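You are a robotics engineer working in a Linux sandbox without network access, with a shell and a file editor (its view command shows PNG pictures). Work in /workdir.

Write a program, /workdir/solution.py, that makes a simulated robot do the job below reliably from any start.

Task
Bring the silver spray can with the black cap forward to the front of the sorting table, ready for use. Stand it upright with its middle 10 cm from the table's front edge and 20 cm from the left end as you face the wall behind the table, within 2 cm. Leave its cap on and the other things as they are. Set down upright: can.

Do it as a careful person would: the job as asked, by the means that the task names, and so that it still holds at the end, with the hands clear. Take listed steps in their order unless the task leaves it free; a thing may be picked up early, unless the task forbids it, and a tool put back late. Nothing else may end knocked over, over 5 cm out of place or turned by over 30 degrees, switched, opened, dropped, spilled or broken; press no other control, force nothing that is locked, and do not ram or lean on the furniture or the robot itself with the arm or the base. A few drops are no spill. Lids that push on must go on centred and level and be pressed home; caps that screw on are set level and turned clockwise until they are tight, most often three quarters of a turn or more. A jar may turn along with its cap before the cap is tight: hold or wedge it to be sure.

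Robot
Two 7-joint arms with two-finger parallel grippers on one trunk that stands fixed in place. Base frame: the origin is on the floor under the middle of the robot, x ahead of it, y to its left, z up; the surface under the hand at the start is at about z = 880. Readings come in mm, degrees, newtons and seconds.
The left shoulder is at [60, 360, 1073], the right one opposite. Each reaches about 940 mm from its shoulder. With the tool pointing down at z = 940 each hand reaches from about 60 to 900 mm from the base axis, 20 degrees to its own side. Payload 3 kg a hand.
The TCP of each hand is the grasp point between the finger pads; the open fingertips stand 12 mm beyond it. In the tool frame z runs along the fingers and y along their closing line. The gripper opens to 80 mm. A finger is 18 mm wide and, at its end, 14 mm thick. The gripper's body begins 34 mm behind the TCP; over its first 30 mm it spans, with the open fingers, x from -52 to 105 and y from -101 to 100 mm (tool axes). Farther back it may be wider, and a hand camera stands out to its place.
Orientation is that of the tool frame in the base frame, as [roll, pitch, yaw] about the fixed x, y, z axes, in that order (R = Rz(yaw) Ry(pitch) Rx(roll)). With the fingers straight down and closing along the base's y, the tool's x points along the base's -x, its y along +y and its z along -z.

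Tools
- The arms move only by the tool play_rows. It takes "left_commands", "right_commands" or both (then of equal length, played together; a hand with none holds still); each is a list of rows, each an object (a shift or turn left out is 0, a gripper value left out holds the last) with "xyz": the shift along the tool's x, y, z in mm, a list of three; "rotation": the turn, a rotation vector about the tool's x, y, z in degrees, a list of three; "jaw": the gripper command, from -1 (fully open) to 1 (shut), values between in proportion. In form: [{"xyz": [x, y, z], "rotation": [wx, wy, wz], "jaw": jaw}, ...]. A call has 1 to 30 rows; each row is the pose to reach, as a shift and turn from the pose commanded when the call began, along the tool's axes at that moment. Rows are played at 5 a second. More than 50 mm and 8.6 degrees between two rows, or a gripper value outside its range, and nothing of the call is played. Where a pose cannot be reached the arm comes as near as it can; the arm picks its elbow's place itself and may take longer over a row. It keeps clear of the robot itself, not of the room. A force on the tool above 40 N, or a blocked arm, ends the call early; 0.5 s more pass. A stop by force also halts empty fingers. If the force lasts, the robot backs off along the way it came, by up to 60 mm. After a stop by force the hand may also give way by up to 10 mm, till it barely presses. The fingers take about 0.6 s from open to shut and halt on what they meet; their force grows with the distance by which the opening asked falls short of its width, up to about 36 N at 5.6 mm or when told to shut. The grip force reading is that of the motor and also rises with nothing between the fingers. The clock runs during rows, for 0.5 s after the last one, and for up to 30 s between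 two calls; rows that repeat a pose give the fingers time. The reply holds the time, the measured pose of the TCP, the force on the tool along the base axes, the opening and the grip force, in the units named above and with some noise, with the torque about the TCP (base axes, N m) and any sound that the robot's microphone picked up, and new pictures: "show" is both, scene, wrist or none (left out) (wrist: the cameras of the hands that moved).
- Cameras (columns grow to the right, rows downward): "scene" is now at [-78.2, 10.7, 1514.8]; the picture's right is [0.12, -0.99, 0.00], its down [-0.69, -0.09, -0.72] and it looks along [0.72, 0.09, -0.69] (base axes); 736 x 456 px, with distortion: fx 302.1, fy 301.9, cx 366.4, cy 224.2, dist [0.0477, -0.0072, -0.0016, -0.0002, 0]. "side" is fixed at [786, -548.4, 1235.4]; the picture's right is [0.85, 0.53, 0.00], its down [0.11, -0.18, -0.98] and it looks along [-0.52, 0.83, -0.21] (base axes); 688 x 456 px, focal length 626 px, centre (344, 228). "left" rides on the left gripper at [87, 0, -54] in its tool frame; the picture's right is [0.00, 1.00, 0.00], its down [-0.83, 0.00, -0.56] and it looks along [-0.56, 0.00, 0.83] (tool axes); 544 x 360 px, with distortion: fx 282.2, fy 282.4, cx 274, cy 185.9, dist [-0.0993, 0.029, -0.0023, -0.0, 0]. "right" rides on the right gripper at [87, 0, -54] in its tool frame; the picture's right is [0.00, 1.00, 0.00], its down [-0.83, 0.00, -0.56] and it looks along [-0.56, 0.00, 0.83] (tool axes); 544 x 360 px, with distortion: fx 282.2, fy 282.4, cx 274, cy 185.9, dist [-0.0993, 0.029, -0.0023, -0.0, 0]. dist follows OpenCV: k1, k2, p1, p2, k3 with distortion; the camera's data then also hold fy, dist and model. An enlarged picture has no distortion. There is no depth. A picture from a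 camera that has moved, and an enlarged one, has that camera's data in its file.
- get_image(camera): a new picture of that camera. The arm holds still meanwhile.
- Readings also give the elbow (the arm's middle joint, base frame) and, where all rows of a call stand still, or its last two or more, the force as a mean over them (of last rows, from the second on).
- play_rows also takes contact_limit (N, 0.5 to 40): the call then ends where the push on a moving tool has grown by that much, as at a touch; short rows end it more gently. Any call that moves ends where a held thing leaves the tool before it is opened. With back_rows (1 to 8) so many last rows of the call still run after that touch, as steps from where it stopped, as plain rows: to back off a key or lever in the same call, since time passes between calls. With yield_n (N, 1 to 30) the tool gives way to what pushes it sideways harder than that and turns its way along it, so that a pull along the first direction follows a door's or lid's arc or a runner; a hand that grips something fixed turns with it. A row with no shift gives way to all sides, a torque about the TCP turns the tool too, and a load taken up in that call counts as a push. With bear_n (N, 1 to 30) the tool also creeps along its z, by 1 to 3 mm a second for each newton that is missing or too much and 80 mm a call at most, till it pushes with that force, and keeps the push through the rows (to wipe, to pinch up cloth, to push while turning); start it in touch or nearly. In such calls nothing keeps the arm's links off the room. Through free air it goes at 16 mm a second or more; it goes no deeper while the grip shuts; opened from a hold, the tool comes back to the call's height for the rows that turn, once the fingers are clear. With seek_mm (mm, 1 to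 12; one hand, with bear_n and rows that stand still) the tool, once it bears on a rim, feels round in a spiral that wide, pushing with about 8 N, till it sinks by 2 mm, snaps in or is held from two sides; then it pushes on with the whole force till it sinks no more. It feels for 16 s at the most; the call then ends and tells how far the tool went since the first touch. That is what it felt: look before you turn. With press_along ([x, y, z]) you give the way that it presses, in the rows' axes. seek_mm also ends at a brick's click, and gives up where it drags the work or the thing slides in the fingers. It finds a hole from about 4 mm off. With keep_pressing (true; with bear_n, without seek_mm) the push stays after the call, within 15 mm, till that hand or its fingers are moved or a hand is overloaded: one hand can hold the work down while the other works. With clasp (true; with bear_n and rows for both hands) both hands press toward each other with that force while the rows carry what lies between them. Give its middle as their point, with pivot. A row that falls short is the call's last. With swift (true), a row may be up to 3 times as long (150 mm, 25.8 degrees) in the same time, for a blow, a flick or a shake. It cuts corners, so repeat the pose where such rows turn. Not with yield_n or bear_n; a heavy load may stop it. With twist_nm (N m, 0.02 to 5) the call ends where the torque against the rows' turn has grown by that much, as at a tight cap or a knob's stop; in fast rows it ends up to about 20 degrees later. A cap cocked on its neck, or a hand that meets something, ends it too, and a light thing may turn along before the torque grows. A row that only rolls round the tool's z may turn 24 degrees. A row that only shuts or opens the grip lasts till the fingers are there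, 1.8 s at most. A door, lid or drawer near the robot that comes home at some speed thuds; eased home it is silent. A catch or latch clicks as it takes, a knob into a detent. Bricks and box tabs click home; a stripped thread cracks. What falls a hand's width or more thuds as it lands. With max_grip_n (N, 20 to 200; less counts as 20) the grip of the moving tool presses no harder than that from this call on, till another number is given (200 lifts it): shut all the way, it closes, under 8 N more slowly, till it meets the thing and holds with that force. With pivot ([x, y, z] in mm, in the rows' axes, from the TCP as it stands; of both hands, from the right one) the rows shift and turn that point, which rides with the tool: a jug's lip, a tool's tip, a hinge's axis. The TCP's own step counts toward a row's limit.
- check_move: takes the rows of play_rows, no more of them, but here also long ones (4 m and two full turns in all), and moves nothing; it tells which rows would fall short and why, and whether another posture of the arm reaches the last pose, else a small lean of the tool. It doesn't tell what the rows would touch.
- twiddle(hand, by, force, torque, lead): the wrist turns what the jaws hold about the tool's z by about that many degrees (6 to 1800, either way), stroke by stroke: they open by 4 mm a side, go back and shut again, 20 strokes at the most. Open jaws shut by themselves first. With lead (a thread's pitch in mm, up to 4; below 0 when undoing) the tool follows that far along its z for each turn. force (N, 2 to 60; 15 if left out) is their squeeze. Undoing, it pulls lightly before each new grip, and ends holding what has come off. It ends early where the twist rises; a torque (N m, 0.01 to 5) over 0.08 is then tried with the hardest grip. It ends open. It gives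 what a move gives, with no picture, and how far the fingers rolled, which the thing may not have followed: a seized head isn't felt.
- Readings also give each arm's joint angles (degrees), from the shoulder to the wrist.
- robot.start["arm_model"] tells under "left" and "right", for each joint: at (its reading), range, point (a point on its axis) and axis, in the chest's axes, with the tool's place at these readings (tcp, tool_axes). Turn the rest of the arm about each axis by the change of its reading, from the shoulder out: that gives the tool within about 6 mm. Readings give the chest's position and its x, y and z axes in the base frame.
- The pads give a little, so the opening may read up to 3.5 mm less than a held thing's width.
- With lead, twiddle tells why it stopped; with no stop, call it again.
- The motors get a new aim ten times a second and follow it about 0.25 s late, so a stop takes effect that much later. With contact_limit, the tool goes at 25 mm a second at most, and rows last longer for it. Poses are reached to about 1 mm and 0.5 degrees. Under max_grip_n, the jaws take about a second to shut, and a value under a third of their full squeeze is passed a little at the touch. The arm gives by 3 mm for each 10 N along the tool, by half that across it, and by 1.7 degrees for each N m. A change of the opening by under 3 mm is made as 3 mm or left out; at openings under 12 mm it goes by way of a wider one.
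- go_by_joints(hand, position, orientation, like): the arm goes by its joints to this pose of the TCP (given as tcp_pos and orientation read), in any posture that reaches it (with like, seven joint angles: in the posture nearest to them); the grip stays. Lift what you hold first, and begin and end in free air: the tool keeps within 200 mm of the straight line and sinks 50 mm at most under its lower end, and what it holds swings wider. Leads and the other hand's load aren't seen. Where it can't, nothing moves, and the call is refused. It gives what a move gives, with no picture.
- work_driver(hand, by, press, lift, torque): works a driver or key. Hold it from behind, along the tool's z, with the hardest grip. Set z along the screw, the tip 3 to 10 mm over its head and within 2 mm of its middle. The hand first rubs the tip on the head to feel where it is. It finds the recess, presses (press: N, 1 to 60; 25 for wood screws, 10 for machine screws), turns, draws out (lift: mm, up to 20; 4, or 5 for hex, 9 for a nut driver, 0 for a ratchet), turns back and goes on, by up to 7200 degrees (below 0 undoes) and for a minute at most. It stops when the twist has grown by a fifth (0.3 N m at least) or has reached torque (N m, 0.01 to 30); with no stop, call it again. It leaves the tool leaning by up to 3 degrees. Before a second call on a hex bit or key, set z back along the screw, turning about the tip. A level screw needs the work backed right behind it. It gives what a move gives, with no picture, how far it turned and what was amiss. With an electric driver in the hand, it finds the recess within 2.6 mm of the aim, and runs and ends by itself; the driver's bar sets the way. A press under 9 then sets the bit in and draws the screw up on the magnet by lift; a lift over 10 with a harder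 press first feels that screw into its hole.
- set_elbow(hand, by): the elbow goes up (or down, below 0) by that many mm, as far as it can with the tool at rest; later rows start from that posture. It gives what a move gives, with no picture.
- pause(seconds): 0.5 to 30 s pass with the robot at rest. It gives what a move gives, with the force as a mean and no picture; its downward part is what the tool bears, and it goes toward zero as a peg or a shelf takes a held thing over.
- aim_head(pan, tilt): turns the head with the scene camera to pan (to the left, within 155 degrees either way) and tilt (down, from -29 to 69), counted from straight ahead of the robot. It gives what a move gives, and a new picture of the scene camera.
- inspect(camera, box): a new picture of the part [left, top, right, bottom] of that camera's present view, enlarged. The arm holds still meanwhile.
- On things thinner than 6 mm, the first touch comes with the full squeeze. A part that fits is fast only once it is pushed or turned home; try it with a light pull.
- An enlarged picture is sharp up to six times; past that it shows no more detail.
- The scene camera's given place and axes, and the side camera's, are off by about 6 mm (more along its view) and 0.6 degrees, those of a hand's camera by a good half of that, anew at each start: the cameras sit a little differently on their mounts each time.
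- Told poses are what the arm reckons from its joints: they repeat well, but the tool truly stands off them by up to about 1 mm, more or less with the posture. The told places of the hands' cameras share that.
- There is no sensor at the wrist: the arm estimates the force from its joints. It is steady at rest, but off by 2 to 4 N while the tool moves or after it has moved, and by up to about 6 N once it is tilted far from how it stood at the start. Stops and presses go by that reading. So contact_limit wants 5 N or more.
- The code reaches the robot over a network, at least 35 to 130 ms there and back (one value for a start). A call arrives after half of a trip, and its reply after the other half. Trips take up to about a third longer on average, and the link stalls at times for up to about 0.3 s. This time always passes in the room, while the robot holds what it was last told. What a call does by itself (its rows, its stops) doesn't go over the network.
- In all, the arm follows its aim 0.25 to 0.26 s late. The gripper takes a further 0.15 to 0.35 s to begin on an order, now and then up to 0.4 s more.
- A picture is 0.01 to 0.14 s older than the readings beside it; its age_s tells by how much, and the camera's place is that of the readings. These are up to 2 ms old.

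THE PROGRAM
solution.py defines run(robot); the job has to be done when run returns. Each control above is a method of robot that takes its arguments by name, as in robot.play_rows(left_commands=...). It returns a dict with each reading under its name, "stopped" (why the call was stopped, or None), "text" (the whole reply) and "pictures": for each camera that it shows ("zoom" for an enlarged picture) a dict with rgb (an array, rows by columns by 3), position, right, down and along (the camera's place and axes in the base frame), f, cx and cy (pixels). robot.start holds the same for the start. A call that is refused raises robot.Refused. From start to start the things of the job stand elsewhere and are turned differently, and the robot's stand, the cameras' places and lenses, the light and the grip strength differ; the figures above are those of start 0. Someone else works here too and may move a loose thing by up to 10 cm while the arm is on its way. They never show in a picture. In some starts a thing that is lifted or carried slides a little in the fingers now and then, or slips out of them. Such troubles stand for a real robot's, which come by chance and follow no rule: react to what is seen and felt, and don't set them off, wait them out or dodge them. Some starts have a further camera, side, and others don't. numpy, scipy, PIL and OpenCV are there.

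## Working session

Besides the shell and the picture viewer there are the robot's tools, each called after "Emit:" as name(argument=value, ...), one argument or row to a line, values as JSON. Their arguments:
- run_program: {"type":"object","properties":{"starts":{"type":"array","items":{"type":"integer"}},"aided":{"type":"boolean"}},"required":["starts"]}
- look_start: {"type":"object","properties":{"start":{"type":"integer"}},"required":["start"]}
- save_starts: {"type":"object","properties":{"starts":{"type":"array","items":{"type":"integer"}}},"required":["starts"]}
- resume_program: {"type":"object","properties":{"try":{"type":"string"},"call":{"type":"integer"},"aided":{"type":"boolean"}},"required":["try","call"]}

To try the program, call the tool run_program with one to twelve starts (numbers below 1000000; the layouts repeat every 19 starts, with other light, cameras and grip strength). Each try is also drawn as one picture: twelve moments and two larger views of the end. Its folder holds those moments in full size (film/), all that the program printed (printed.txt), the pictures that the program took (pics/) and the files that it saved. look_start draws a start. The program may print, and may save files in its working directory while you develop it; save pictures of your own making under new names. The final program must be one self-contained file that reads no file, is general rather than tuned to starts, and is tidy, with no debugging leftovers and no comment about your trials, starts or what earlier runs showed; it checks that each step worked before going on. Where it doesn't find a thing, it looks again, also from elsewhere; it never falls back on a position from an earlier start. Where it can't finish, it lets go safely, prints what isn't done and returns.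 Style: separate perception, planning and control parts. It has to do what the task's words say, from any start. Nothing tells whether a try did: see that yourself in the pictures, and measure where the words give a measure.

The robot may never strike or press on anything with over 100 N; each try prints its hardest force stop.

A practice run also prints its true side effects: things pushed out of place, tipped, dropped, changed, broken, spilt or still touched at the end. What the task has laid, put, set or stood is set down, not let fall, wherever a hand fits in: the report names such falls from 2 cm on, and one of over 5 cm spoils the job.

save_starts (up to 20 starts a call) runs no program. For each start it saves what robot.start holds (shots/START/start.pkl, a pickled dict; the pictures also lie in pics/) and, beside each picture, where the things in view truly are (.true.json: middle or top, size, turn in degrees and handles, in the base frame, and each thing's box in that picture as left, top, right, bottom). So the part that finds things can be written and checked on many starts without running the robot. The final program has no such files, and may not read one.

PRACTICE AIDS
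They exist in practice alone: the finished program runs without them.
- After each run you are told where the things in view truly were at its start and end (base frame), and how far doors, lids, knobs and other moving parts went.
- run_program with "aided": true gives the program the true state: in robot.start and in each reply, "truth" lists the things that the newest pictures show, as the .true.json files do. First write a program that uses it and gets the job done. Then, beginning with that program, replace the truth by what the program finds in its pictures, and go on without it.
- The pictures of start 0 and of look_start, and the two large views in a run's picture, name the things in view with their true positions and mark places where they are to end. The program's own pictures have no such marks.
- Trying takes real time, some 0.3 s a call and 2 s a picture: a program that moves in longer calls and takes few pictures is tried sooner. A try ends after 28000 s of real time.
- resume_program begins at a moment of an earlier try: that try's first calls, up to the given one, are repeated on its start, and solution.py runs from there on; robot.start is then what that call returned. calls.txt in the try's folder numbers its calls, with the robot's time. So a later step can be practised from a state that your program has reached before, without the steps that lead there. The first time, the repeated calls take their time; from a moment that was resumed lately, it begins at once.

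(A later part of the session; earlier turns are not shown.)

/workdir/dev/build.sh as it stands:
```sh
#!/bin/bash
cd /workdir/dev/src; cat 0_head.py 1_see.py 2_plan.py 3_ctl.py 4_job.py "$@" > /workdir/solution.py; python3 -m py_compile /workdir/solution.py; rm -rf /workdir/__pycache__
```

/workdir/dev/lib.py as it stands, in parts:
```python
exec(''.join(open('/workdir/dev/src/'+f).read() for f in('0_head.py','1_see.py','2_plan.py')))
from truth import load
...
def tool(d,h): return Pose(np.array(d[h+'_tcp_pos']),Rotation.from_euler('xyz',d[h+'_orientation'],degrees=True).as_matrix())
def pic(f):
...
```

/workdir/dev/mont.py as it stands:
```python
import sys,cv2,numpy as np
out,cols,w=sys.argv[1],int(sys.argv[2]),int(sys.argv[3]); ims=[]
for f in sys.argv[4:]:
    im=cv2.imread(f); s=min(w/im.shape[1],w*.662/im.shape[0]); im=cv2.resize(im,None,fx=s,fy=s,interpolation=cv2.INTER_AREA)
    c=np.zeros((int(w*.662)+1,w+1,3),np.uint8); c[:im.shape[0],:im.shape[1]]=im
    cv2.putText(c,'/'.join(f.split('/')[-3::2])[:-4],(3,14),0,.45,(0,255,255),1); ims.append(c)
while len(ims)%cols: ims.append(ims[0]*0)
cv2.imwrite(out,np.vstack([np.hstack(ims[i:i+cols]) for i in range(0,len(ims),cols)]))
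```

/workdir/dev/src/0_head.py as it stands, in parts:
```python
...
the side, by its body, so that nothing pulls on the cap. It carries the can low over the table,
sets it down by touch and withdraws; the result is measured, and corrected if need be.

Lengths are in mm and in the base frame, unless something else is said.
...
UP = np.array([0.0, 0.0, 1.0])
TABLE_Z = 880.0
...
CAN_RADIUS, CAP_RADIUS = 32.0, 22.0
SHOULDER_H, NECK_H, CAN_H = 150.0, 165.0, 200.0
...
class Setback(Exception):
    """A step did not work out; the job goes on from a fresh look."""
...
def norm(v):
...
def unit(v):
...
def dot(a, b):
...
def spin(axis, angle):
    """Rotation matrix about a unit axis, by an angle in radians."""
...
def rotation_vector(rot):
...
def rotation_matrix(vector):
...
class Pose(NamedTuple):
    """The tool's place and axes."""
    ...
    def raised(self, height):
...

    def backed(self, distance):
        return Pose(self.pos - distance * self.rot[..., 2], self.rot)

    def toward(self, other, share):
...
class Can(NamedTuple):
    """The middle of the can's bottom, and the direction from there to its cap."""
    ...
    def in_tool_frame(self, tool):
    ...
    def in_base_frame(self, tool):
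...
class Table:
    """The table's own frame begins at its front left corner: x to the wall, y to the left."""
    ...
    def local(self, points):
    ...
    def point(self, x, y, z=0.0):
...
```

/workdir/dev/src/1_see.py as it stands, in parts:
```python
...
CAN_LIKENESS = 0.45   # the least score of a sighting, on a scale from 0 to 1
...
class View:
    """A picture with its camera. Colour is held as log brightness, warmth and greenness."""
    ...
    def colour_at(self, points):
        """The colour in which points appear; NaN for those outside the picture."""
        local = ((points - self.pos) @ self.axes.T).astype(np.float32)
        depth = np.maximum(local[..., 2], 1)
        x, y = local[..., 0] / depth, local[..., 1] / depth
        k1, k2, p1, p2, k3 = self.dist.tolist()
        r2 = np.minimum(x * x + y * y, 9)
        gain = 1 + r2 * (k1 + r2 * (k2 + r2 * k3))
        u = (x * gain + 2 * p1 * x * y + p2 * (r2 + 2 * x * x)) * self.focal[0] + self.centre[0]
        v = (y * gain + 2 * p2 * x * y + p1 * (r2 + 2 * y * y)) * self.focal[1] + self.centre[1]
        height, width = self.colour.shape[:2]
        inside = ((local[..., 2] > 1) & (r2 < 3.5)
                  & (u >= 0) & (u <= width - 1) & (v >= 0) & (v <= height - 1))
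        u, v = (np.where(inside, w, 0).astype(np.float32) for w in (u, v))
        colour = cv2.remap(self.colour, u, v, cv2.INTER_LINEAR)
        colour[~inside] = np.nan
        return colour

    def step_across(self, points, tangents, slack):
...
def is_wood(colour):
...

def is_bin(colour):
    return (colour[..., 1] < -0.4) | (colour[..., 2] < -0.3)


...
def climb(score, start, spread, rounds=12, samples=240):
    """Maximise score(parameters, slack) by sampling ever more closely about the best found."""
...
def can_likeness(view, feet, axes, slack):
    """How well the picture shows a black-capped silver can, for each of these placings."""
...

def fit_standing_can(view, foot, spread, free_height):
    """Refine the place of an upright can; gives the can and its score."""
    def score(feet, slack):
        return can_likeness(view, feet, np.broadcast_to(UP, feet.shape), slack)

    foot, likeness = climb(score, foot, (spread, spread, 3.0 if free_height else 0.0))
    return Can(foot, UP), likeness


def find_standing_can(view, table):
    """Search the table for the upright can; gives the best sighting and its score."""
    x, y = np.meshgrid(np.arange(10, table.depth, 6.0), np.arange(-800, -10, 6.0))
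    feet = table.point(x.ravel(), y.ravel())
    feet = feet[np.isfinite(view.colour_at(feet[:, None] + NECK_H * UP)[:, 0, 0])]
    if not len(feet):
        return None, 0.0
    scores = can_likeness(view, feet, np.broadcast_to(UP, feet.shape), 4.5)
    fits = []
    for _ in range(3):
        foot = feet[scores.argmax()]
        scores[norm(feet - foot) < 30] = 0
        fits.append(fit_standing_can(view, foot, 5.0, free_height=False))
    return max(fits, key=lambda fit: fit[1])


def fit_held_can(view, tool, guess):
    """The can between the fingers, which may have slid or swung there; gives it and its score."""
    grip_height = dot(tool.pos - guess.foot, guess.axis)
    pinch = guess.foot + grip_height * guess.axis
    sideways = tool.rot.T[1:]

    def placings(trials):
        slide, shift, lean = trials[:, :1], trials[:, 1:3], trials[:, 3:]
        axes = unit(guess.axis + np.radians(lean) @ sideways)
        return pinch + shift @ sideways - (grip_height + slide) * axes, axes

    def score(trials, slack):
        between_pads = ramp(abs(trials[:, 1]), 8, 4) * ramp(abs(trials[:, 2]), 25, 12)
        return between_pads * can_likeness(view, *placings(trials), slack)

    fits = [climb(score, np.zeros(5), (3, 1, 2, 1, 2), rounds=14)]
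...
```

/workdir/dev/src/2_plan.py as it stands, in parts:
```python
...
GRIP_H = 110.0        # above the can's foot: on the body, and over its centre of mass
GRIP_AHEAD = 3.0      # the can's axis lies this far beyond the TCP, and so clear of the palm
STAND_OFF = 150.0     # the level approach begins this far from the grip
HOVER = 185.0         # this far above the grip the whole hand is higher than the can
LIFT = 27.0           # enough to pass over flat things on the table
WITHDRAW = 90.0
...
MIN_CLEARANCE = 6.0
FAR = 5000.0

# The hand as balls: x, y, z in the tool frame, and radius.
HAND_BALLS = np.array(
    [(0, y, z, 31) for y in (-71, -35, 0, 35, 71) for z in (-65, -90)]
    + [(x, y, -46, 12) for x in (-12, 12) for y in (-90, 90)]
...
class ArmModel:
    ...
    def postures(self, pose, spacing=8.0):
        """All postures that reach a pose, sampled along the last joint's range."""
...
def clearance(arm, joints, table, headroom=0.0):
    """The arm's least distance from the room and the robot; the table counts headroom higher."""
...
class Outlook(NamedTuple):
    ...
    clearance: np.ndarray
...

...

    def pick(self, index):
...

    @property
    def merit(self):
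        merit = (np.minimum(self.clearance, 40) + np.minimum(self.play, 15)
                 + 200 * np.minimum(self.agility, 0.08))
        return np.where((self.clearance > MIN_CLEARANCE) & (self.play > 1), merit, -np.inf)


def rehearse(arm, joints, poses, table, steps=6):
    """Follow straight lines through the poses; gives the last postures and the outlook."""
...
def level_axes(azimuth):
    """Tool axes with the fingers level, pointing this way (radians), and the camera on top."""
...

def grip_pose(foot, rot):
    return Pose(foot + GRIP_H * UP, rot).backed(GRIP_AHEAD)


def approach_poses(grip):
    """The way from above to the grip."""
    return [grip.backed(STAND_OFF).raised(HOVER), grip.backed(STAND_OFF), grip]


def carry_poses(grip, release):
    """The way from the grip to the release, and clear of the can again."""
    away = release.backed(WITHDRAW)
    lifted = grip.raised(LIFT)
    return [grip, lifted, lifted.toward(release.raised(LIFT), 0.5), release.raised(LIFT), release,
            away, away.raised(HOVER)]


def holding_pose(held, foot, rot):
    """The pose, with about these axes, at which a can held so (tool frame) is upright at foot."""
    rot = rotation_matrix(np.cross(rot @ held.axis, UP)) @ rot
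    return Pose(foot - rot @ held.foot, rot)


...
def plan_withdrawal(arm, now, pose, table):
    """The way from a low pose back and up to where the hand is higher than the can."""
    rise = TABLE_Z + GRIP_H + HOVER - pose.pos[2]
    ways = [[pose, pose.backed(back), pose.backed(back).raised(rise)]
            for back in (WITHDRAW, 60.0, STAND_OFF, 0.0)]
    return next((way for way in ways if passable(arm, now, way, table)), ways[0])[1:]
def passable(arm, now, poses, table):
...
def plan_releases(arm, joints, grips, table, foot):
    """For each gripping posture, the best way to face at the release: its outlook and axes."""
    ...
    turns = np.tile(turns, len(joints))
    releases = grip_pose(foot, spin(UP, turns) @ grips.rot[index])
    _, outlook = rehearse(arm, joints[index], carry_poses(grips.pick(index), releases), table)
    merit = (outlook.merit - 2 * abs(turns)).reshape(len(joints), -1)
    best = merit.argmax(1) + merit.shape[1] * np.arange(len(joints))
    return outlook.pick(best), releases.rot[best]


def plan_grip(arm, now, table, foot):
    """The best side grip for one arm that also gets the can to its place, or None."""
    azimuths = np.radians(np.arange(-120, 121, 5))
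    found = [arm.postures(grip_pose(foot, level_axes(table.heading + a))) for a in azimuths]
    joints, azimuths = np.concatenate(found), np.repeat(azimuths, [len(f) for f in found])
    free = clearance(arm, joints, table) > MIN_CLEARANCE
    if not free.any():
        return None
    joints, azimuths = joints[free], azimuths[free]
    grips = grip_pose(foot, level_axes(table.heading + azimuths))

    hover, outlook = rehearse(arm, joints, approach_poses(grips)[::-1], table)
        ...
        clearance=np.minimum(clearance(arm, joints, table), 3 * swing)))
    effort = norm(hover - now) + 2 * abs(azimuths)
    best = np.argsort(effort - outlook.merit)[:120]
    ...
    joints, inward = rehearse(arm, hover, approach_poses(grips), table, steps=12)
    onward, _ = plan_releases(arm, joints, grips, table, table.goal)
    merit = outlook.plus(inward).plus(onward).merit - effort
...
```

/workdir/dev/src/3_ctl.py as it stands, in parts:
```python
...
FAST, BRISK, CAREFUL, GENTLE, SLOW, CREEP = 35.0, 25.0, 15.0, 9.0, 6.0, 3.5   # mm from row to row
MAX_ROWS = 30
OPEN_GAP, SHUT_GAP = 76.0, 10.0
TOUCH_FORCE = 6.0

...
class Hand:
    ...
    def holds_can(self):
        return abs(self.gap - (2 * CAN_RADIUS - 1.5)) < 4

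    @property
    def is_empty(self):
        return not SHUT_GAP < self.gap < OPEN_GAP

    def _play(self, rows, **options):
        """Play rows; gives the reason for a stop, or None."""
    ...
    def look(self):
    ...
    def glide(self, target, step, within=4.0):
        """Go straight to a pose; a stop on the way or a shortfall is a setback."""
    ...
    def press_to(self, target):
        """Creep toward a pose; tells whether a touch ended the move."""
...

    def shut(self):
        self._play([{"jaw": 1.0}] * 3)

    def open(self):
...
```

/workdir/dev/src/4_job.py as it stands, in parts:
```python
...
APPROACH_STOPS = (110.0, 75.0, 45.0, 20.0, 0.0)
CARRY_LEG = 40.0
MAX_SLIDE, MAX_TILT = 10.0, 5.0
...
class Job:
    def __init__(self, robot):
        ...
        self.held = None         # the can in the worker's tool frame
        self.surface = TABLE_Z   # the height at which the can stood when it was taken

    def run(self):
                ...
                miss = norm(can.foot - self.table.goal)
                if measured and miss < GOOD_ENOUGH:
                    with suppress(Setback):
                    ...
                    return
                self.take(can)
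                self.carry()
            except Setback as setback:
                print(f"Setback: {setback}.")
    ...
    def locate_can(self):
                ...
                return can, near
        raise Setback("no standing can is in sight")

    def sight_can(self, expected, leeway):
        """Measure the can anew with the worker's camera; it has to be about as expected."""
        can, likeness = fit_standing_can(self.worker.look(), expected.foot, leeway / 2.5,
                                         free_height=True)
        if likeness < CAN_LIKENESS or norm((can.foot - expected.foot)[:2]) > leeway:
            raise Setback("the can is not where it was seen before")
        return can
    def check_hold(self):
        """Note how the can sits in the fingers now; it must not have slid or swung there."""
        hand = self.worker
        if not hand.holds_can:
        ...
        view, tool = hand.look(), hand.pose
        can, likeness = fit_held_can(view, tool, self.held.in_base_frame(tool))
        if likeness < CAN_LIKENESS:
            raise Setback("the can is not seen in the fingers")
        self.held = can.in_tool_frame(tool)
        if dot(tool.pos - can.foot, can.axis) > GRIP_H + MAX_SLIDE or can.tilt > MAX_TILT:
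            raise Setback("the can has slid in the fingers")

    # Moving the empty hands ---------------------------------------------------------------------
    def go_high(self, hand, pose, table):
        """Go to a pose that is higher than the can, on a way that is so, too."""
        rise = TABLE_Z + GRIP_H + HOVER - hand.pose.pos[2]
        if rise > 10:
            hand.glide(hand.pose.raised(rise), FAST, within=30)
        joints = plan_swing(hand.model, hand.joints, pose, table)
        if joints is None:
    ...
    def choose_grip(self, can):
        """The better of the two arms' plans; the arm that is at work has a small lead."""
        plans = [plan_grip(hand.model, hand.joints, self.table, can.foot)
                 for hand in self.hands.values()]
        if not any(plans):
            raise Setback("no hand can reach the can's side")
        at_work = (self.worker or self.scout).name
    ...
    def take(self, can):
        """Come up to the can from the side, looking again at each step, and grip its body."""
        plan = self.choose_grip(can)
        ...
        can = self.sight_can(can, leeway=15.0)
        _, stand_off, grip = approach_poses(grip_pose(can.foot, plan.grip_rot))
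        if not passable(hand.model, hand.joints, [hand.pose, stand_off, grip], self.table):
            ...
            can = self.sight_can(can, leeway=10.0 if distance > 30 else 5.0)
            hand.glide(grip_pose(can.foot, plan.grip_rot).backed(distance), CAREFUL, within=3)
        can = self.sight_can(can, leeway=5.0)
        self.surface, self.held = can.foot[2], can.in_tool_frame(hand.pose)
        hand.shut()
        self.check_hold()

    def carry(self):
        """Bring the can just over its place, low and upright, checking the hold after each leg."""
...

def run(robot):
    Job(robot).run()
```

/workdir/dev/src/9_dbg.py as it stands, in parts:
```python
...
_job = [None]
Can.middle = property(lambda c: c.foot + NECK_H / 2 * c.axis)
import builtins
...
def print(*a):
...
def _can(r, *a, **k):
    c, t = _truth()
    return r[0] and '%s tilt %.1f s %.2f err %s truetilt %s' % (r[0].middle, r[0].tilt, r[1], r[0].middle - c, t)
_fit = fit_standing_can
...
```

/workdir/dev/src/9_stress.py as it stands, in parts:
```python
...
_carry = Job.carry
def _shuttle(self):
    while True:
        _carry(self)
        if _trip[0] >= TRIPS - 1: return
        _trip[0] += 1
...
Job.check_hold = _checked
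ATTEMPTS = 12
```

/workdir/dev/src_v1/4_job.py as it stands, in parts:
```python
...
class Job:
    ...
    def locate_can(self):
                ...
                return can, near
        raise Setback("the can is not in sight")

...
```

```bash
cd /workdir/dev; cp -r src src_v1; python3 - <<'E'
import re
def edit(f, pairs):
    s=open('src/'+f).read()
    for a,b in pairs:
        assert s.count(a)==1,(f,a,s.count(a))
        s=s.replace(a,b)
    open('src/'+f,'w').write(s)

edit('0_head.py',[
('''sets it down by touch and withdraws; the result is measured, and corrected if need be.
''','''sets it down by touch and withdraws; the result is measured, and corrected if need be. A can that
slides in the fingers is set down and gripped anew; one that has fallen over is stood up first.
'''),
('''    def backed(self, distance):
        return Pose(self.pos - distance * self.rot[..., 2], self.rot)
''','''    def at_height(self, z):
        return Pose(self.pos * (1, 1, 0) + z * UP, self.rot)

    def shifted(self, offset):
        """Moved by an offset that is given in the pose's own axes."""
        return Pose(self.pos + self.rot @ offset, self.rot)

    def backed(self, distance):
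        return self.shifted(np.array([0.0, 0.0, -distance]))
'''),
('''    @property
    def tilt(self):
        return np.degrees(np.arccos(np.clip(self.axis[2], -1, 1)))
''','''    def angle_to(self, direction):
        return np.degrees(np.arccos(np.clip(self.axis @ direction, -1, 1)))

    @property
    def stands(self):
        return self.angle_to(UP) < 15

    @property
    def middle(self):
        return self.foot + CAN_H / 2 * self.axis

    @property
    def lowest_z(self):
        return self.foot[2] - CAN_RADIUS * norm(self.axis[:2])
'''),
])

s=open('src/1_see.py').read()
a=s.index('def fit_standing_can'); b=s.index('def fit_held_can')
s=s[:a]+'''def fit_resting_can(view, guess, spread, free_height):
    """Refine the place of a can that stands or lies on the table; gives it and its score."""
    def placings(trials):
        axes = spin(UP, np.radians(trials[:, 3])) @ guess.axis
        return guess.middle + trials[:, :3] - CAN_H / 2 * axes, axes

    def score(trials, slack):
        return can_likeness(view, *placings(trials), slack)

    spreads = spread, spread, 3.0 if free_height else 0.0, 0.0 if guess.stands else spread / 2
    best, likeness = climb(score, np.zeros(4), spreads)
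    feet, axes = placings(best[None])
    return Can(feet[0], axes[0]), likeness


def standing_guesses(view, spots):
    """Feet and axes of the cans that stand on these spots with their necks in the picture."""
    feet = spots[np.isfinite(view.colour_at(spots[:, None] + NECK_H * UP)[:, 0, 0])]
    return feet, np.broadcast_to(UP, feet.shape)


def lying_guesses(view, spots):
    """Feet and axes of the cans that lie, any way round, with their caps on the blackest spots."""
    caps = spots + CAN_RADIUS * UP
    colour = view.colour_at(caps[:, None])[:, 0]
    grey = np.flatnonzero(norm(colour[:, 1:]) < 0.45)
    caps = caps[grey[np.argsort(colour[grey, 0])[:900:2]]]
    axes = spin(UP, np.radians(np.arange(0, 360, 6)))[:, 0]
    feet = caps[:, None] - (NECK_H + CAN_H) / 2 * axes
    return feet.reshape(-1, 3), np.tile(axes, (len(caps), 1))


def find_can(view, table):
    """Search the table for the can; gives the best sighting and its score."""
    x, y = np.meshgrid(np.arange(10, table.depth, 6.0), np.arange(-800, -10, 6.0))
    spots = table.point(x.ravel(), y.ravel())
    fits = [(None, 0.0)]
    for feet, axes in (standing_guesses(view, spots), lying_guesses(view, spots)):
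        if len(feet):
            scores = can_likeness(view, feet, axes, 4.5)
            for _ in range(3):
                guess = Can(feet[scores.argmax()], axes[scores.argmax()])
                scores[norm(feet - guess.foot) < 30] = 0
                fits.append(fit_resting_can(view, guess, 5.0, free_height=False))
    return max(fits, key=lambda fit: fit[1])


'''+s[b:]
open('src/1_see.py','w').write(s)

edit('2_plan.py',[
('''GRIP_AHEAD = 3.0      # the can's axis lies this far beyond the TCP, and so clear of the palm
STAND_OFF = 150.0     # the level approach begins this far from the grip
HOVER = 185.0         # this far above the grip the whole hand is higher than the can
''','''GRIP_AHEAD = 0.5      # the can's axis lies this far beyond the TCP, and so just clear of the palm
STAND_OFF = 150.0     # the straight approach begins this far from the grip
HIGH_Z = 1175.0       # with the TCP at this height the whole hand is higher than the can
'''),
('''FAR = 5000.0
''','''FAR = 5000.0

# The can as it is meant to be held, in the tool frame: along x, with its cap on the camera's side.
GOOD_HOLD = Can(np.array([-GRIP_H, 0.0, GRIP_AHEAD]), np.array([1.0, 0.0, 0.0]))
'''),
('''def grip_pose(foot, rot):
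    return Pose(foot + GRIP_H * UP, rot).backed(GRIP_AHEAD)


def approach_poses(grip):
    """The way from above to the grip."""
    return [grip.backed(STAND_OFF).raised(HOVER), grip.backed(STAND_OFF), grip]


def carry_poses(grip, release):
    """The way from the grip to the release, and clear of the can again."""
    away = release.backed(WITHDRAW)
    lifted = grip.raised(LIFT)
    return [grip, lifted, lifted.toward(release.raised(LIFT), 0.5), release.raised(LIFT), release,
            away, away.raised(HOVER)]


def holding_pose(held, foot, rot):
    """The pose, with about these axes, at which a can held so (tool frame) is upright at foot."""
    rot = rotation_matrix(np.cross(rot @ held.axis, UP)) @ rot
    return Pose(foot - rot @ held.foot, rot)
''','''def levelled(rot, turn=0.0):
    """Level tool axes that close along the same line as these, then turned about the vertical."""
    return level_axes(np.arctan2(rot[..., 0, 1], -rot[..., 1, 1]) + turn)


def holding_pose(can, rot, held=GOOD_HOLD):
    """The pose, with about these axes, at which the tool holds this can in the given way."""
    rot = rotation_matrix(np.cross(rot @ held.axis, can.axis)) @ rot
    return Pose(can.foot, rot).shifted(-held.foot)


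def grip_choices(can, table):
    """Tool axes all round the can, from the side or, if it lies, from above; and their angles."""
    if can.stands:
        plain, angles = level_axes(table.heading), np.radians(np.arange(-120, 121, 5))
    else:
        plain = np.stack([can.axis, np.cross(can.axis, UP), -UP], 1)
        angles = np.radians(np.arange(-20, 21, 5))
    return spin(can.axis, angles) @ plain, angles


def destination(can, table):
    """Where the can is to stand next: at its place or, if it lies, first about where it is."""
    if can.stands:
        return table.goal
    x, y, _ = table.local(can.middle)
    return table.point(max(x, 2 * CAN_RADIUS), min(y, -2 * CAN_RADIUS))


def approach_poses(grip):
    """The way from above to the grip."""
    return [grip.backed(STAND_OFF).at_height(HIGH_Z), grip.backed(STAND_OFF), grip]


def carry_stages(first, last, legs):
    """The lifted can and the tool's axes, leg by leg between two poses of the can's foot."""
    stages = [first.toward(last, leg / legs).raised(LIFT) for leg in range(legs + 1)]
    return [(Can(stage.pos, stage.rot[..., 0]), stage.rot) for stage in stages]


def carry_poses(grip, foot, rot):
    """The way from the grip to the release with these axes, and clear of the can again."""
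    stages = carry_stages(grip.shifted(GOOD_HOLD.foot), Pose(foot, rot), legs=2)
    release = holding_pose(Can(foot, UP), rot)
    away = release.backed(WITHDRAW)
    return [grip, *(holding_pose(*stage) for stage in stages), release, away,
            away.at_height(HIGH_Z)]
'''),
('''    rise = TABLE_Z + GRIP_H + HOVER - pose.pos[2]
    ways = [[pose, pose.backed(back), pose.backed(back).raised(rise)]
''','''    ways = [[pose, pose.backed(back), pose.backed(back).at_height(HIGH_Z)]
'''),
('''    releases = grip_pose(foot, spin(UP, turns) @ grips.rot[index])
    _, outlook = rehearse(arm, joints[index], carry_poses(grips.pick(index), releases), table)
''','''    rots = levelled(grips.rot[index], turns)
    _, outlook = rehearse(arm, joints[index], carry_poses(grips.pick(index), foot, rots), table)
'''),
('releases.rot[best]','rots[best]'),
('''def plan_grip(arm, now, table, foot):
    """The best side grip for one arm that also gets the can to its place, or None."""
    azimuths = np.radians(np.arange(-120, 121, 5))
    found = [arm.postures(grip_pose(foot, level_axes(table.heading + a))) for a in azimuths]
    joints, azimuths = np.concatenate(found), np.repeat(azimuths, [len(f) for f in found])
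''','''def plan_grip(arm, now, table, can):
    """The best grip for one arm that also gets the can to its destination, or None."""
    rots, angles = grip_choices(can, table)
    found = [arm.postures(holding_pose(can, rot)) for rot in rots]
    joints, index = np.concatenate(found), np.repeat(range(len(rots)), [len(f) for f in found])
'''),
('''    joints, azimuths = joints[free], azimuths[free]
    grips = grip_pose(foot, level_axes(table.heading + azimuths))
''','''    joints, index = joints[free], index[free]
    grips = holding_pose(can, rots[index])
'''),
('2 * abs(azimuths)','2 * abs(angles[index])'),
('plan_releases(arm, joints, grips, table, table.goal)','plan_releases(arm, joints, grips, table, destination(can, table))'),
])

edit('3_ctl.py',[
('''OPEN_GAP, SHUT_GAP = 76.0, 10.0
''','''FULL_GAP, OPEN_GAP = 80.0, 76.0
GRIP_GAP = 2 * CAN_RADIUS - 4   # fingers that shut all the way would flip a slipping can over
'''),
('''        return abs(self.gap - (2 * CAN_RADIUS - 1.5)) < 4

    @property
    def is_empty(self):
        return not SHUT_GAP < self.gap < OPEN_GAP
''','''        return GRIP_GAP + 1 < self.gap < 2 * CAN_RADIUS + 4
'''),
('''    def shut(self):
        self._play([{"jaw": 1.0}] * 3)
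''','''    def grip(self):
        self._play([{"jaw": 1 - 2 * GRIP_GAP / FULL_GAP}] * 3)
'''),
])

edit('4_job.py',[
('CARRY_LEG = 40.0','CARRY_LEG = 30.0'),
('# the height at which the can stood when','# the height at which the can rested when'),
('if measured and miss','if measured and can.stands and miss'),
('''                self.take(can)
                self.carry()
''','''                self.take(can)
                self.carry(destination(can, self.table))
'''),
('find_standing_can(view','find_can(view'),
('"no standing can is in sight"','"the can is not in sight"'),
('''        can, likeness = fit_standing_can(self.worker.look(), expected.foot, leeway / 2.5,
                                         free_height=True)
        if likeness < CAN_LIKENESS or norm((can.foot - expected.foot)[:2]) > leeway:
''','''        can, likeness = fit_resting_can(self.worker.look(), expected, leeway / 2.5,
                                        free_height=True)
        if likeness < CAN_LIKENESS or norm((can.middle - expected.middle)[:2]) > leeway:
'''),
('''        """Note how the can sits in the fingers now; it must not have slid or swung there."""
''','''        """Note how the can sits in the fingers; once upright, it must not slide or swing there."""
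'''),
('''        can, likeness = fit_held_can(view, tool, self.held.in_base_frame(tool))
        if likeness < CAN_LIKENESS:
            raise Setback("the can is not seen in the fingers")
        self.held = can.in_tool_frame(tool)
        if dot(tool.pos - can.foot, can.axis) > GRIP_H + MAX_SLIDE or can.tilt > MAX_TILT:
            raise Setback("the can has slid in the fingers")
''','''        expected = self.held.in_base_frame(tool)
        can, likeness = fit_held_can(view, tool, expected)
        if likeness > CAN_LIKENESS:
            self.held = can.in_tool_frame(tool)
        slide, swing = dot(tool.pos - can.foot, can.axis) - GRIP_H, can.angle_to(expected.axis)
        if expected.stands and (likeness < CAN_LIKENESS or slide > MAX_SLIDE or swing > MAX_TILT):
            raise Setback("the can has slid in the fingers")
'''),
('''        rise = TABLE_Z + GRIP_H + HOVER - hand.pose.pos[2]
        if rise > 10:
            hand.glide(hand.pose.raised(rise), FAST, within=30)
''','''        if hand.pose.pos[2] < HIGH_Z - 10:
            hand.glide(hand.pose.at_height(HIGH_Z), FAST, within=30)
'''),
('''        plans = [plan_grip(hand.model, hand.joints, self.table, can.foot)
                 for hand in self.hands.values()]
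''','''        plans = [plan_grip(hand.model, hand.joints, self.table, can)
                 for hand in self.hands.values()]
'''),
("no hand can reach the can's side","no hand can reach the can"),
('Come up to the can from the side, looking','Come up to the can, looking'),
('approach_poses(grip_pose(can.foot, plan.grip_rot))','approach_poses(holding_pose(can, plan.grip_rot))'),
('hand.glide(grip_pose(can.foot, plan.grip_rot)','hand.glide(holding_pose(can, plan.grip_rot)'),
('''can.foot[2], can.in_tool_frame(hand.pose)
        hand.shut()''','''can.lowest_z, can.in_tool_frame(hand.pose)
        hand.grip()'''),
])
s=open('src/4_job.py').read()
a=s.index('    def carry(self)'); b=s.index('def run(robot)')
s=s[:a]+'''    def carry(self, spot):
        """Bring the can upright and just over a spot, low, checking the hold after each leg."""
        hand = self.worker
        grip = hand.pose
        foot = np.append(spot[:2], self.surface)
        outlook, rots = plan_releases(hand.model, hand.joints[None], grip.pick(None), self.table,
                                      foot)
        if outlook.clearance[0] < MIN_CLEARANCE:
            raise Setback("the way to the can's place is not clear")
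        first, last = grip.shifted(self.held.foot), Pose(foot, rots[0])
        turn = norm(rotation_vector(last.rot @ first.rot.T))
        legs = 1 + int(max(norm(last.pos - first.pos), CAN_H * turn) / CARRY_LEG)
        for can, rot in carry_stages(first, last, legs) + [(Can(foot + 10 * UP, UP), last.rot)]:
            hand.glide(holding_pose(can, rot, self.held), GENTLE)
            self.check_hold()
        hand.glide(holding_pose(Can(foot + 6 * UP, UP), last.rot, self.held), SLOW)

    def set_down(self):
        """Lower the held can, right where it is, till the table bears it."""
        hand = self.worker
        can = self.held.in_base_frame(hand.pose)
        if can.stands and can.angle_to(UP) > MAX_TILT:
            upright = Can(np.append(can.foot[:2], self.surface + 6), UP)
            pose = holding_pose(upright, hand.pose.rot, self.held)
            if passable(hand.model, hand.joints, [hand.pose, pose], self.table):
                with suppress(Setback):
                    hand.glide(pose, SLOW)
        for _ in range(3):
            touched = hand.press_to(hand.pose.raised(-max(self.can_height(), 0) - 5))
            if not hand.holds_can or (touched and self.can_height() < 3):
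                return

    def can_height(self):
        return self.held.in_base_frame(self.worker.pose).lowest_z - self.surface

    def let_go(self):
        """Set down what the worker holds, and take the hand back and up."""
        hand = self.worker
        if hand is None:
            return
        if self.held is not None and hand.holds_can:
            self.set_down()
        self.held = None
        hand.open()
        if hand.pose.pos[2] < HIGH_Z - 20:
            back, up = plan_withdrawal(hand.model, hand.joints, hand.pose, self.table)
            hand.glide(back, CAREFUL, within=20)
            hand.glide(up, FAST, within=20)


'''+s[b:]
open('src/4_job.py','w').write(s)

s=open('src/9_dbg.py').read()
s=s.replace("Can.middle = property(lambda c: c.foot + NECK_H / 2 * c.axis)","Can.mid = property(lambda c: c.foot + NECK_H / 2 * c.axis)\nCan.tilt = property(lambda c: c.angle_to(UP))").replace('r[0].middle','r[0].mid').replace('fit_standing_can','fit_resting_can').replace('find_standing_can','find_can')
s=s.replace("'%s tilt %.1f s","'%s az %.0f tilt %.1f s").replace("(r[0].mid, r[0].tilt","(r[0].mid, np.degrees(np.arctan2(r[0].axis[1], r[0].axis[0])), r[0].tilt")
s=s.replace("h.gap,\n","h.gap, self.readings[h.name + '_finger_force'],\n")
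open('src/9_dbg.py','w').write(s)
s=open('src/9_stress.py').read()
s=s.replace('''def _shuttle(self):
    while True:
        _carry(self)
''','''def _shuttle(self, spot):
    if not self.held.in_base_frame(self.worker.pose).stands: return _carry(self, spot)
    while True:
        _carry(self, self.table.goal)
''').replace("ATTEMPTS = 12","ATTEMPTS = 30")
open('src/9_stress.py','w').write(s)
E
cat > tlie.py <<'E'
exec(open('lib.py').read())
# lying can in real pictures
for run,t0,c,goal in (('018_start123456',58,(345,-91),(390,0)),('021_start3009',244,(714,-65),(390,-50)),('021_start740808',428,(804,-45),(440,-50)),('021_start851909',244,(807,8),(440,0))):
    t=Table(np.array([goal[0]-100,goal[1]+200,880.]),0.,636.,277.,-433.)
    fs=[f for f in sorted(glob.glob('/workdir/runs/%s/pics/*.png'%run)) if int(os.path.basename(f).split('_')[0])>=t0][:11]
    for f in fs:
        a=time.time(); can,s=find_can(View(pic(f)),t)
        print(run[4:],os.path.basename(f),'%.2f'%s,can and (can.foot+82.5*can.axis-(*c,912),can.stands,round(np.degrees(np.arctan2(can.axis[1],can.axis[0])))),'%.1fs'%(time.time()-a))
E
python3 tlie.py
```

```text
start123456 058_left.png 0.56 (array([  4.9, -13.5,   0. ]), np.False_, 65) 1.2s
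start123456 059_scene.png 0.80 (array([-0.8, -7.4,  0. ]), np.False_, -116) 1.2s
start123456 062_left.png 0.43 (array([ 643.8, -139.1,    0. ]), np.False_, 175) 1.1s
start123456 065_left.png 0.65 (array([-2.2, -1.4,  0. ]), np.False_, -113) 1.2s
start123456 067_left.png 0.45 (array([584.9,  48.2,   0. ]), np.False_, -77) 1.1s
start123456 070_left.png 0.60 (array([-2.1, -2. ,  0. ]), np.False_, -113) 1.2s
start123456 073_scene.png 0.80 (array([-0.7, -7.3,  0. ]), np.False_, -116) 1.2s
start123456 074_scene.png 0.81 (array([ 0.1, -9.7,  0. ]), np.False_, -116) 1.2s
start123456 075_scene.png 0.80 (array([-3.5, -5.7,  0. ]), np.False_, -116) 1.1s
start123456 076_scene.png 0.80 (array([-2.3, -7.7,  0. ]), np.False_, -116) 1.1s
start123456 077_left.png 0.51 (array([ 617.7, -170.9,    0. ]), np.False_, 148) 0.9s
start3009 244_left.png 0.46 (array([-125.9, -240.3,    0. ]), np.False_, 44) 1.0s
start3009 245_scene.png 0.66 (array([-301.3, -498.2,    0. ]), np.False_, 109) 1.1s
start3009 247_left.png 0.47 (array([ 139.9, -185.4,    0. ]), np.False_, 44) 0.7s
start3009 248_left.png 0.48 (array([ 123.9, -138.4,    0. ]), np.False_, -46) 0.7s
start3009 249_scene.png 0.57 (array([-296.4, -488.4,    0. ]), np.False_, 115) 1.1s
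start3009 251_left.png 0.78 (array([3.6, 2.7, 0. ]), np.False_, -12) 1.0s
start3009 252_left.png 0.46 (array([-135.6, -239.8,    0. ]), np.False_, 59) 0.9s
start3009 253_scene.png 0.64 (array([-301.8, -497.1,    0. ]), np.False_, 109) 1.0s
start3009 256_left.png 0.76 (array([1.9, 1. , 0. ]), np.False_, -12) 0.9s
start3009 258_left.png 0.43 (array([ 227.4, -111.3,    0. ]), np.False_, -101) 1.0s
start3009 260_left.png 0.77 (array([ 2.2, -0.2,  0. ]), np.False_, -12) 1.0s
start740808 428_scene.png 0.49 (array([ 211.3, -146.3,    0. ]), np.False_, -102) 1.1s
start740808 429_scene.png 0.71 (array([-326.2, -537.1,    0. ]), np.False_, 112) 1.1s
start740808 430_scene.png 0.48 (array([ 196.5, -150.8,    0. ]), np.False_, -99) 1.1s
start740808 431_scene.png 0.53 (array([ 206.9, -147.7,    0. ]), np.False_, -97) 1.1s
start740808 432_left.png 0.83 (array([ 0.3, -3.1,  0. ]), np.False_, -3) 0.9s
start740808 433_scene.png 0.52 (array([ 208.8, -146.8,    0. ]), np.False_, -101) 1.0s
start740808 436_left.png 0.79 (array([-0.6, -0.1,  0. ]), np.False_, -3) 1.0s
start740808 439_left.png 0.45 (array([ 184.3, -129.6,    0. ]), np.False_, -104) 1.0s
start740808 442_left.png 0.80 (array([ 0.7, -0.1,  0. ]), np.False_, -3) 1.0s
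start740808 444_left.png 0.43 (array([ 145.3, -551.8,    0. ]), np.False_, 94) 1.1s
start740808 447_scene.png 0.51 (array([ 207.8, -146.9,    0. ]), np.False_, -97) 1.1s
start851909 244_right.png 0.41 (array([ 240. , -176.5,    0. ]), np.False_, -136) 0.9s
start851909 246_right.png 0.43 (array([-85.2,  -0.6,  50.5]), np.True_, 0) 0.9s
start851909 254_right.png 0.76 (array([ 4. , -0.5,  0. ]), np.False_, -1) 0.9s
start851909 255_scene.png 0.50 (array([64.3, 80.4,  0. ]), np.False_, -69) 1.0s
start851909 261_left.png 0.77 (array([-5., -4.,  0.]), np.False_, -1) 1.0s
start851909 265_left.png 0.49 (array([ 166.7, -135.4,    0. ]), np.False_, -97) 1.0s
start851909 267_left.png 0.78 (array([-6.8, -1.3,  0. ]), np.False_, -1) 0.9s
start851909 270_left.png 0.50 (array([-343.3, -548.4,    0. ]), np.False_, 103) 1.1s
start851909 273_scene.png 0.49 (array([ 173.2, -137.5,    0. ]), np.False_, -97) 1.1s
start851909 274_scene.png 0.49 (array([ 171.5, -134.5,    0. ]), np.False_, -94) 1.1s
start851909 275_scene.png 0.50 (array([ 146.2, -122.8,    0. ]), np.False_, -96) 1.2s
```

```bash
cd /workdir/dev; R=/workdir/runs; python3 mont.py /tmp/m.png 3 520 $R/018_start123456/pics/058_left.png $R/018_start123456/pics/065_left.png $R/018_start123456/pics/070_left.png $R/021_start3009/pics/244_left.png $R/021_start3009/pics/245_scene.png $R/021_start3009/pics/251_left.png $R/021_start740808/pics/429_scene.png $R/021_start740808/pics/431_scene.png $R/021_start851909/pics/246_right.png $R/021_start851909/pics/254_right.png $R/021_start851909/pics/255_scene.png $R/021_start851909/pics/265_left.png
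```

```text
(no output)
```

View /tmp/m.png

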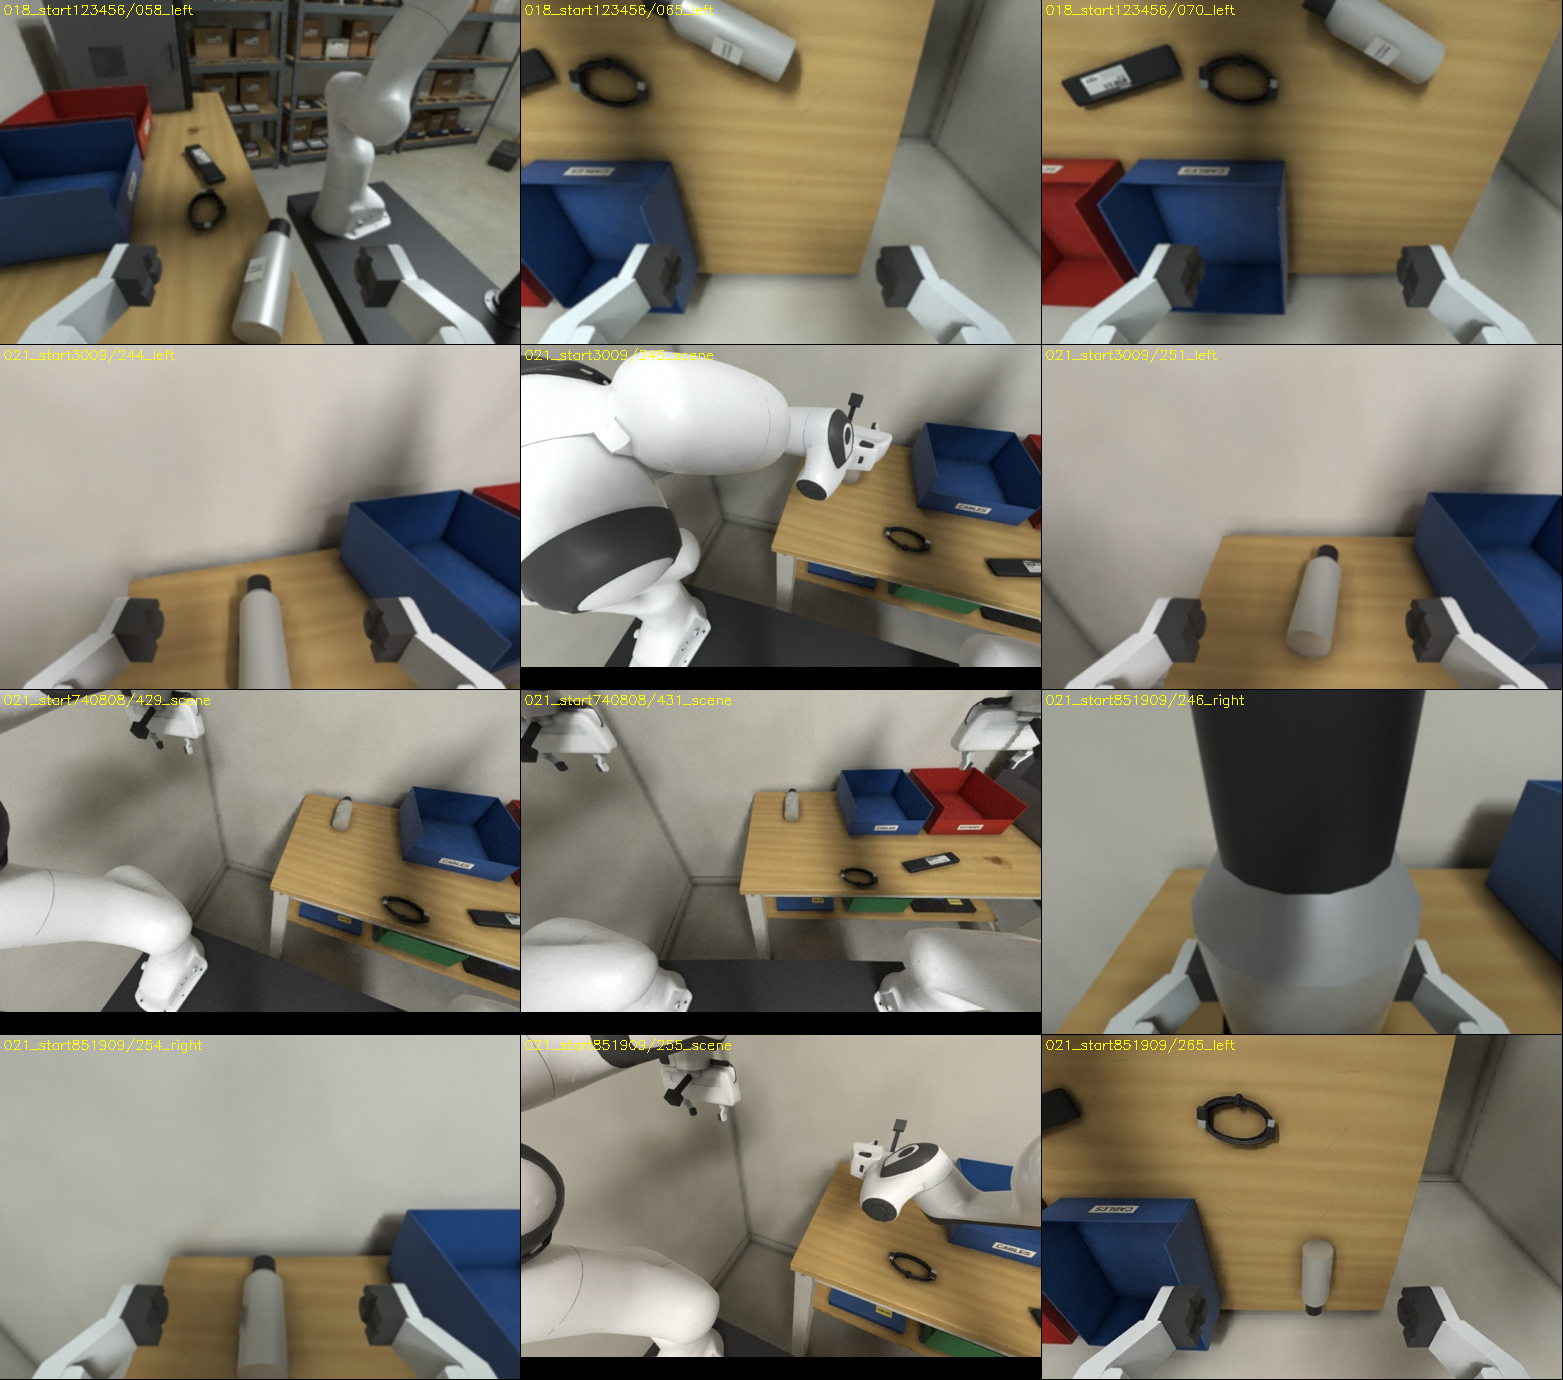

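```bash
cd /workdir/dev; python3 - <<'E'
s=open('src/1_see.py').read()
a=s.index('def lying_guesses'); b=s.index('def find_can')
s=s[:a]+'''def lying_guesses(view, spots):
    """The same for cans that lie there, any way round, where a grey body shows beside wood."""
    middles = spots + CAN_RADIUS * UP
    middles = middles[is_grey(view.colour_at(middles))][::3]
    axes = spin(UP, np.radians(np.arange(0, 360, 6)))[:, 0]
    feet = middles[:, None] - CAN_H / 2 * axes
    line = feet[:, :, None] + np.linspace(20, SHOULDER_H - 15, 4)[:, None] * axes[:, None]
    aside = 1.5 * CAN_RADIUS * unit(np.cross(axes[:, None], line - view.pos))
    body = view.colour_at(line)
    wood = is_wood(view.colour_at(np.concatenate([line + aside, line - aside], 2)))
    likely = is_grey(body).all(2) & (np.ptp(body[..., 0], axis=2) < 0.7) & (wood.mean(2) > 0.6)
    return feet[likely], np.broadcast_to(axes, feet.shape)[likely]


'''+s[b:]
s=s.replace('''def is_bin(colour)''','''def is_grey(colour):
    return norm(colour[..., 1:]) < 0.4


def is_bin(colour)''')
s=s.replace('''        u, v = (np.where(inside, w, 0).astype(np.float32) for w in (u, v))
        colour = cv2.remap(self.colour, u, v, cv2.INTER_LINEAR)
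        colour[~inside] = np.nan
        return colour
''','''        if not inside.any():
            return np.full(points.shape, np.nan)
        u, v = (np.where(inside, w, 0).astype(np.float32).reshape(len(w), -1) for w in (u, v))
        colour = cv2.remap(self.colour, u, v, cv2.INTER_LINEAR).reshape(points.shape)
        colour[~inside] = np.nan
        return colour
''')
s=s.replace("view.colour_at(spots[:, None] + NECK_H * UP)[:, 0, 0])]","view.colour_at(spots + NECK_H * UP)[:, 0])]")
open('src/1_see.py','w').write(s)
E
sed -i "s/print(run\[4:\],os.path.basename(f),'%.2f'%s,can and (can.foot+82.5\*can.axis-(\*c,912),can.stands,/print(run[9:],os.path.basename(f),'%.2f'%s,can and s>.4 and (can.foot+82.5*can.axis-(*c,912),bool(can.stands),/" tlie.py; python3 tlie.py; cat truth.py; ls /workdir/shots | wc -l; nproc
```

```text
123456 058_left.png 0.73 (array([  5.8, -10.8,   0. ]), False, -115) 0.6s
123456 059_scene.png 0.80 (array([-0.8, -7.4,  0. ]), False, -116) 0.7s
123456 062_left.png 0.25 False 0.3s
123456 065_left.png 0.65 (array([-2.3, -1.3,  0. ]), False, -113) 0.6s
123456 067_left.png 0.11 False 0.3s
123456 070_left.png 0.60 (array([-2.2, -2. ,  0. ]), False, -113) 0.7s
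123456 073_scene.png 0.80 (array([-0.7, -7.3,  0. ]), False, -116) 0.7s
123456 074_scene.png 0.81 (array([ 0.2, -9.7,  0. ]), False, -116) 0.7s
123456 075_scene.png 0.80 (array([-3.4, -5.8,  0. ]), False, -116) 0.7s
123456 076_scene.png 0.80 (array([-2.2, -7.7,  0. ]), False, -116) 0.7s
123456 077_left.png 0.17 False 0.3s
3009 244_left.png 0.80 (array([3.7, 1.8, 0. ]), False, -12) 0.5s
3009 245_scene.png 0.47 (array([179.3,  57.6,  50.5]), True, 0) 0.7s
3009 247_left.png 0.36 False 0.3s
3009 248_left.png 0.35 False 0.2s
3009 249_scene.png 0.75 (array([-10.8,  13.2,   0. ]), False, -11) 0.6s
3009 251_left.png 0.78 (array([3.6, 2.6, 0. ]), False, -12) 0.5s
3009 252_left.png 0.78 (array([3.5, 2.7, 0. ]), False, -12) 0.5s
3009 253_scene.png 0.42 (array([ -37.2, -125.8,   50.5]), True, 0) 0.8s
3009 256_left.png 0.76 (array([1.9, 1. , 0. ]), False, -12) 0.5s
3009 258_left.png 0.76 (array([ 4.2, -0.6,  0. ]), False, -12) 0.6s
3009 260_left.png 0.77 (array([ 2.3, -0.2,  0. ]), False, -12) 0.5s
740808 428_scene.png 0.76 (array([27.5, -8.1,  0. ]), False, -3) 0.7s
740808 429_scene.png 0.77 (array([28.6, -6.7,  0. ]), False, -3) 0.6s
740808 430_scene.png 0.76 (array([ 16.6, -15.4,   0. ]), False, -4) 0.7s
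740808 431_scene.png 0.75 (array([ 24.3, -10.8,   0. ]), False, -3) 0.7s
740808 432_left.png 0.83 (array([ 0.3, -3.2,  0. ]), False, -3) 0.5s
740808 433_scene.png 0.76 (array([ 24.4, -10.9,   0. ]), False, -3) 0.6s
740808 436_left.png 0.79 (array([-0.6, -0.1,  0. ]), False, -3) 0.5s
740808 439_left.png 0.78 (array([-0.3,  0.8,  0. ]), False, -3) 0.6s
740808 442_left.png 0.80 (array([ 0.7, -0.1,  0. ]), False, -3) 0.5s
740808 444_left.png 0.76 (array([-0. ,  0.5,  0. ]), False, -4) 0.6s
740808 447_scene.png 0.75 (array([ 23.8, -10.9,   0. ]), False, -3) 0.7s
851909 244_right.png 0.26 False 0.5s
851909 246_right.png 0.43 (array([-85.2,  -0.6,  50.5]), True, 0) 0.5s
851909 254_right.png 0.76 (array([ 4. , -0.4,  0. ]), False, -1) 0.5s
851909 255_scene.png 0.39 False 0.7s
851909 261_left.png 0.77 (array([-5., -4.,  0.]), False, -1) 0.5s
851909 265_left.png 0.78 (array([-9.1, -4.3,  0. ]), False, -1) 0.6s
851909 267_left.png 0.78 (array([-6.8, -1.3,  0. ]), False, -1) 0.5s
851909 270_left.png 0.78 (array([-9.1, -8.3,  0. ]), False, -1) 0.6s
851909 273_scene.png 0.77 (array([-4.9, -3. ,  0. ]), False, 0) 0.6s
851909 274_scene.png 0.77 (array([-7.6, -0.7,  0. ]), False, 0) 0.6s
851909 275_scene.png 0.77 (array([-28.2,   4.9,   0. ]), False, -1) 0.7s
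import pickle,json,numpy as np
def load(i):
    d=pickle.load(open(f'/workdir/shots/{i}/start.pkl','rb')); T={}
    for c in d['pictures']:
        for t in json.load(open(f'/workdir/shots/{i}/pics/000_{c}.true.json'))['things']:
            if t['name']=='parts bin' and t['centre'][1]<-550: continue
            T[t['name']]=t
    b=T['parts bin']['centre']
    return d,dict(can=np.array(T['capped cleaner can']['centre'][:2]),bin=np.array(b[:2]),corner=np.array([b[0]-440,b[1]+580]),goal=np.array([b[0]-340,b[1]+380]),cable=np.array(T['tied video cable']['centre'][:2]),yaw=T['capped cleaner can']['yaw'])
38
2
```

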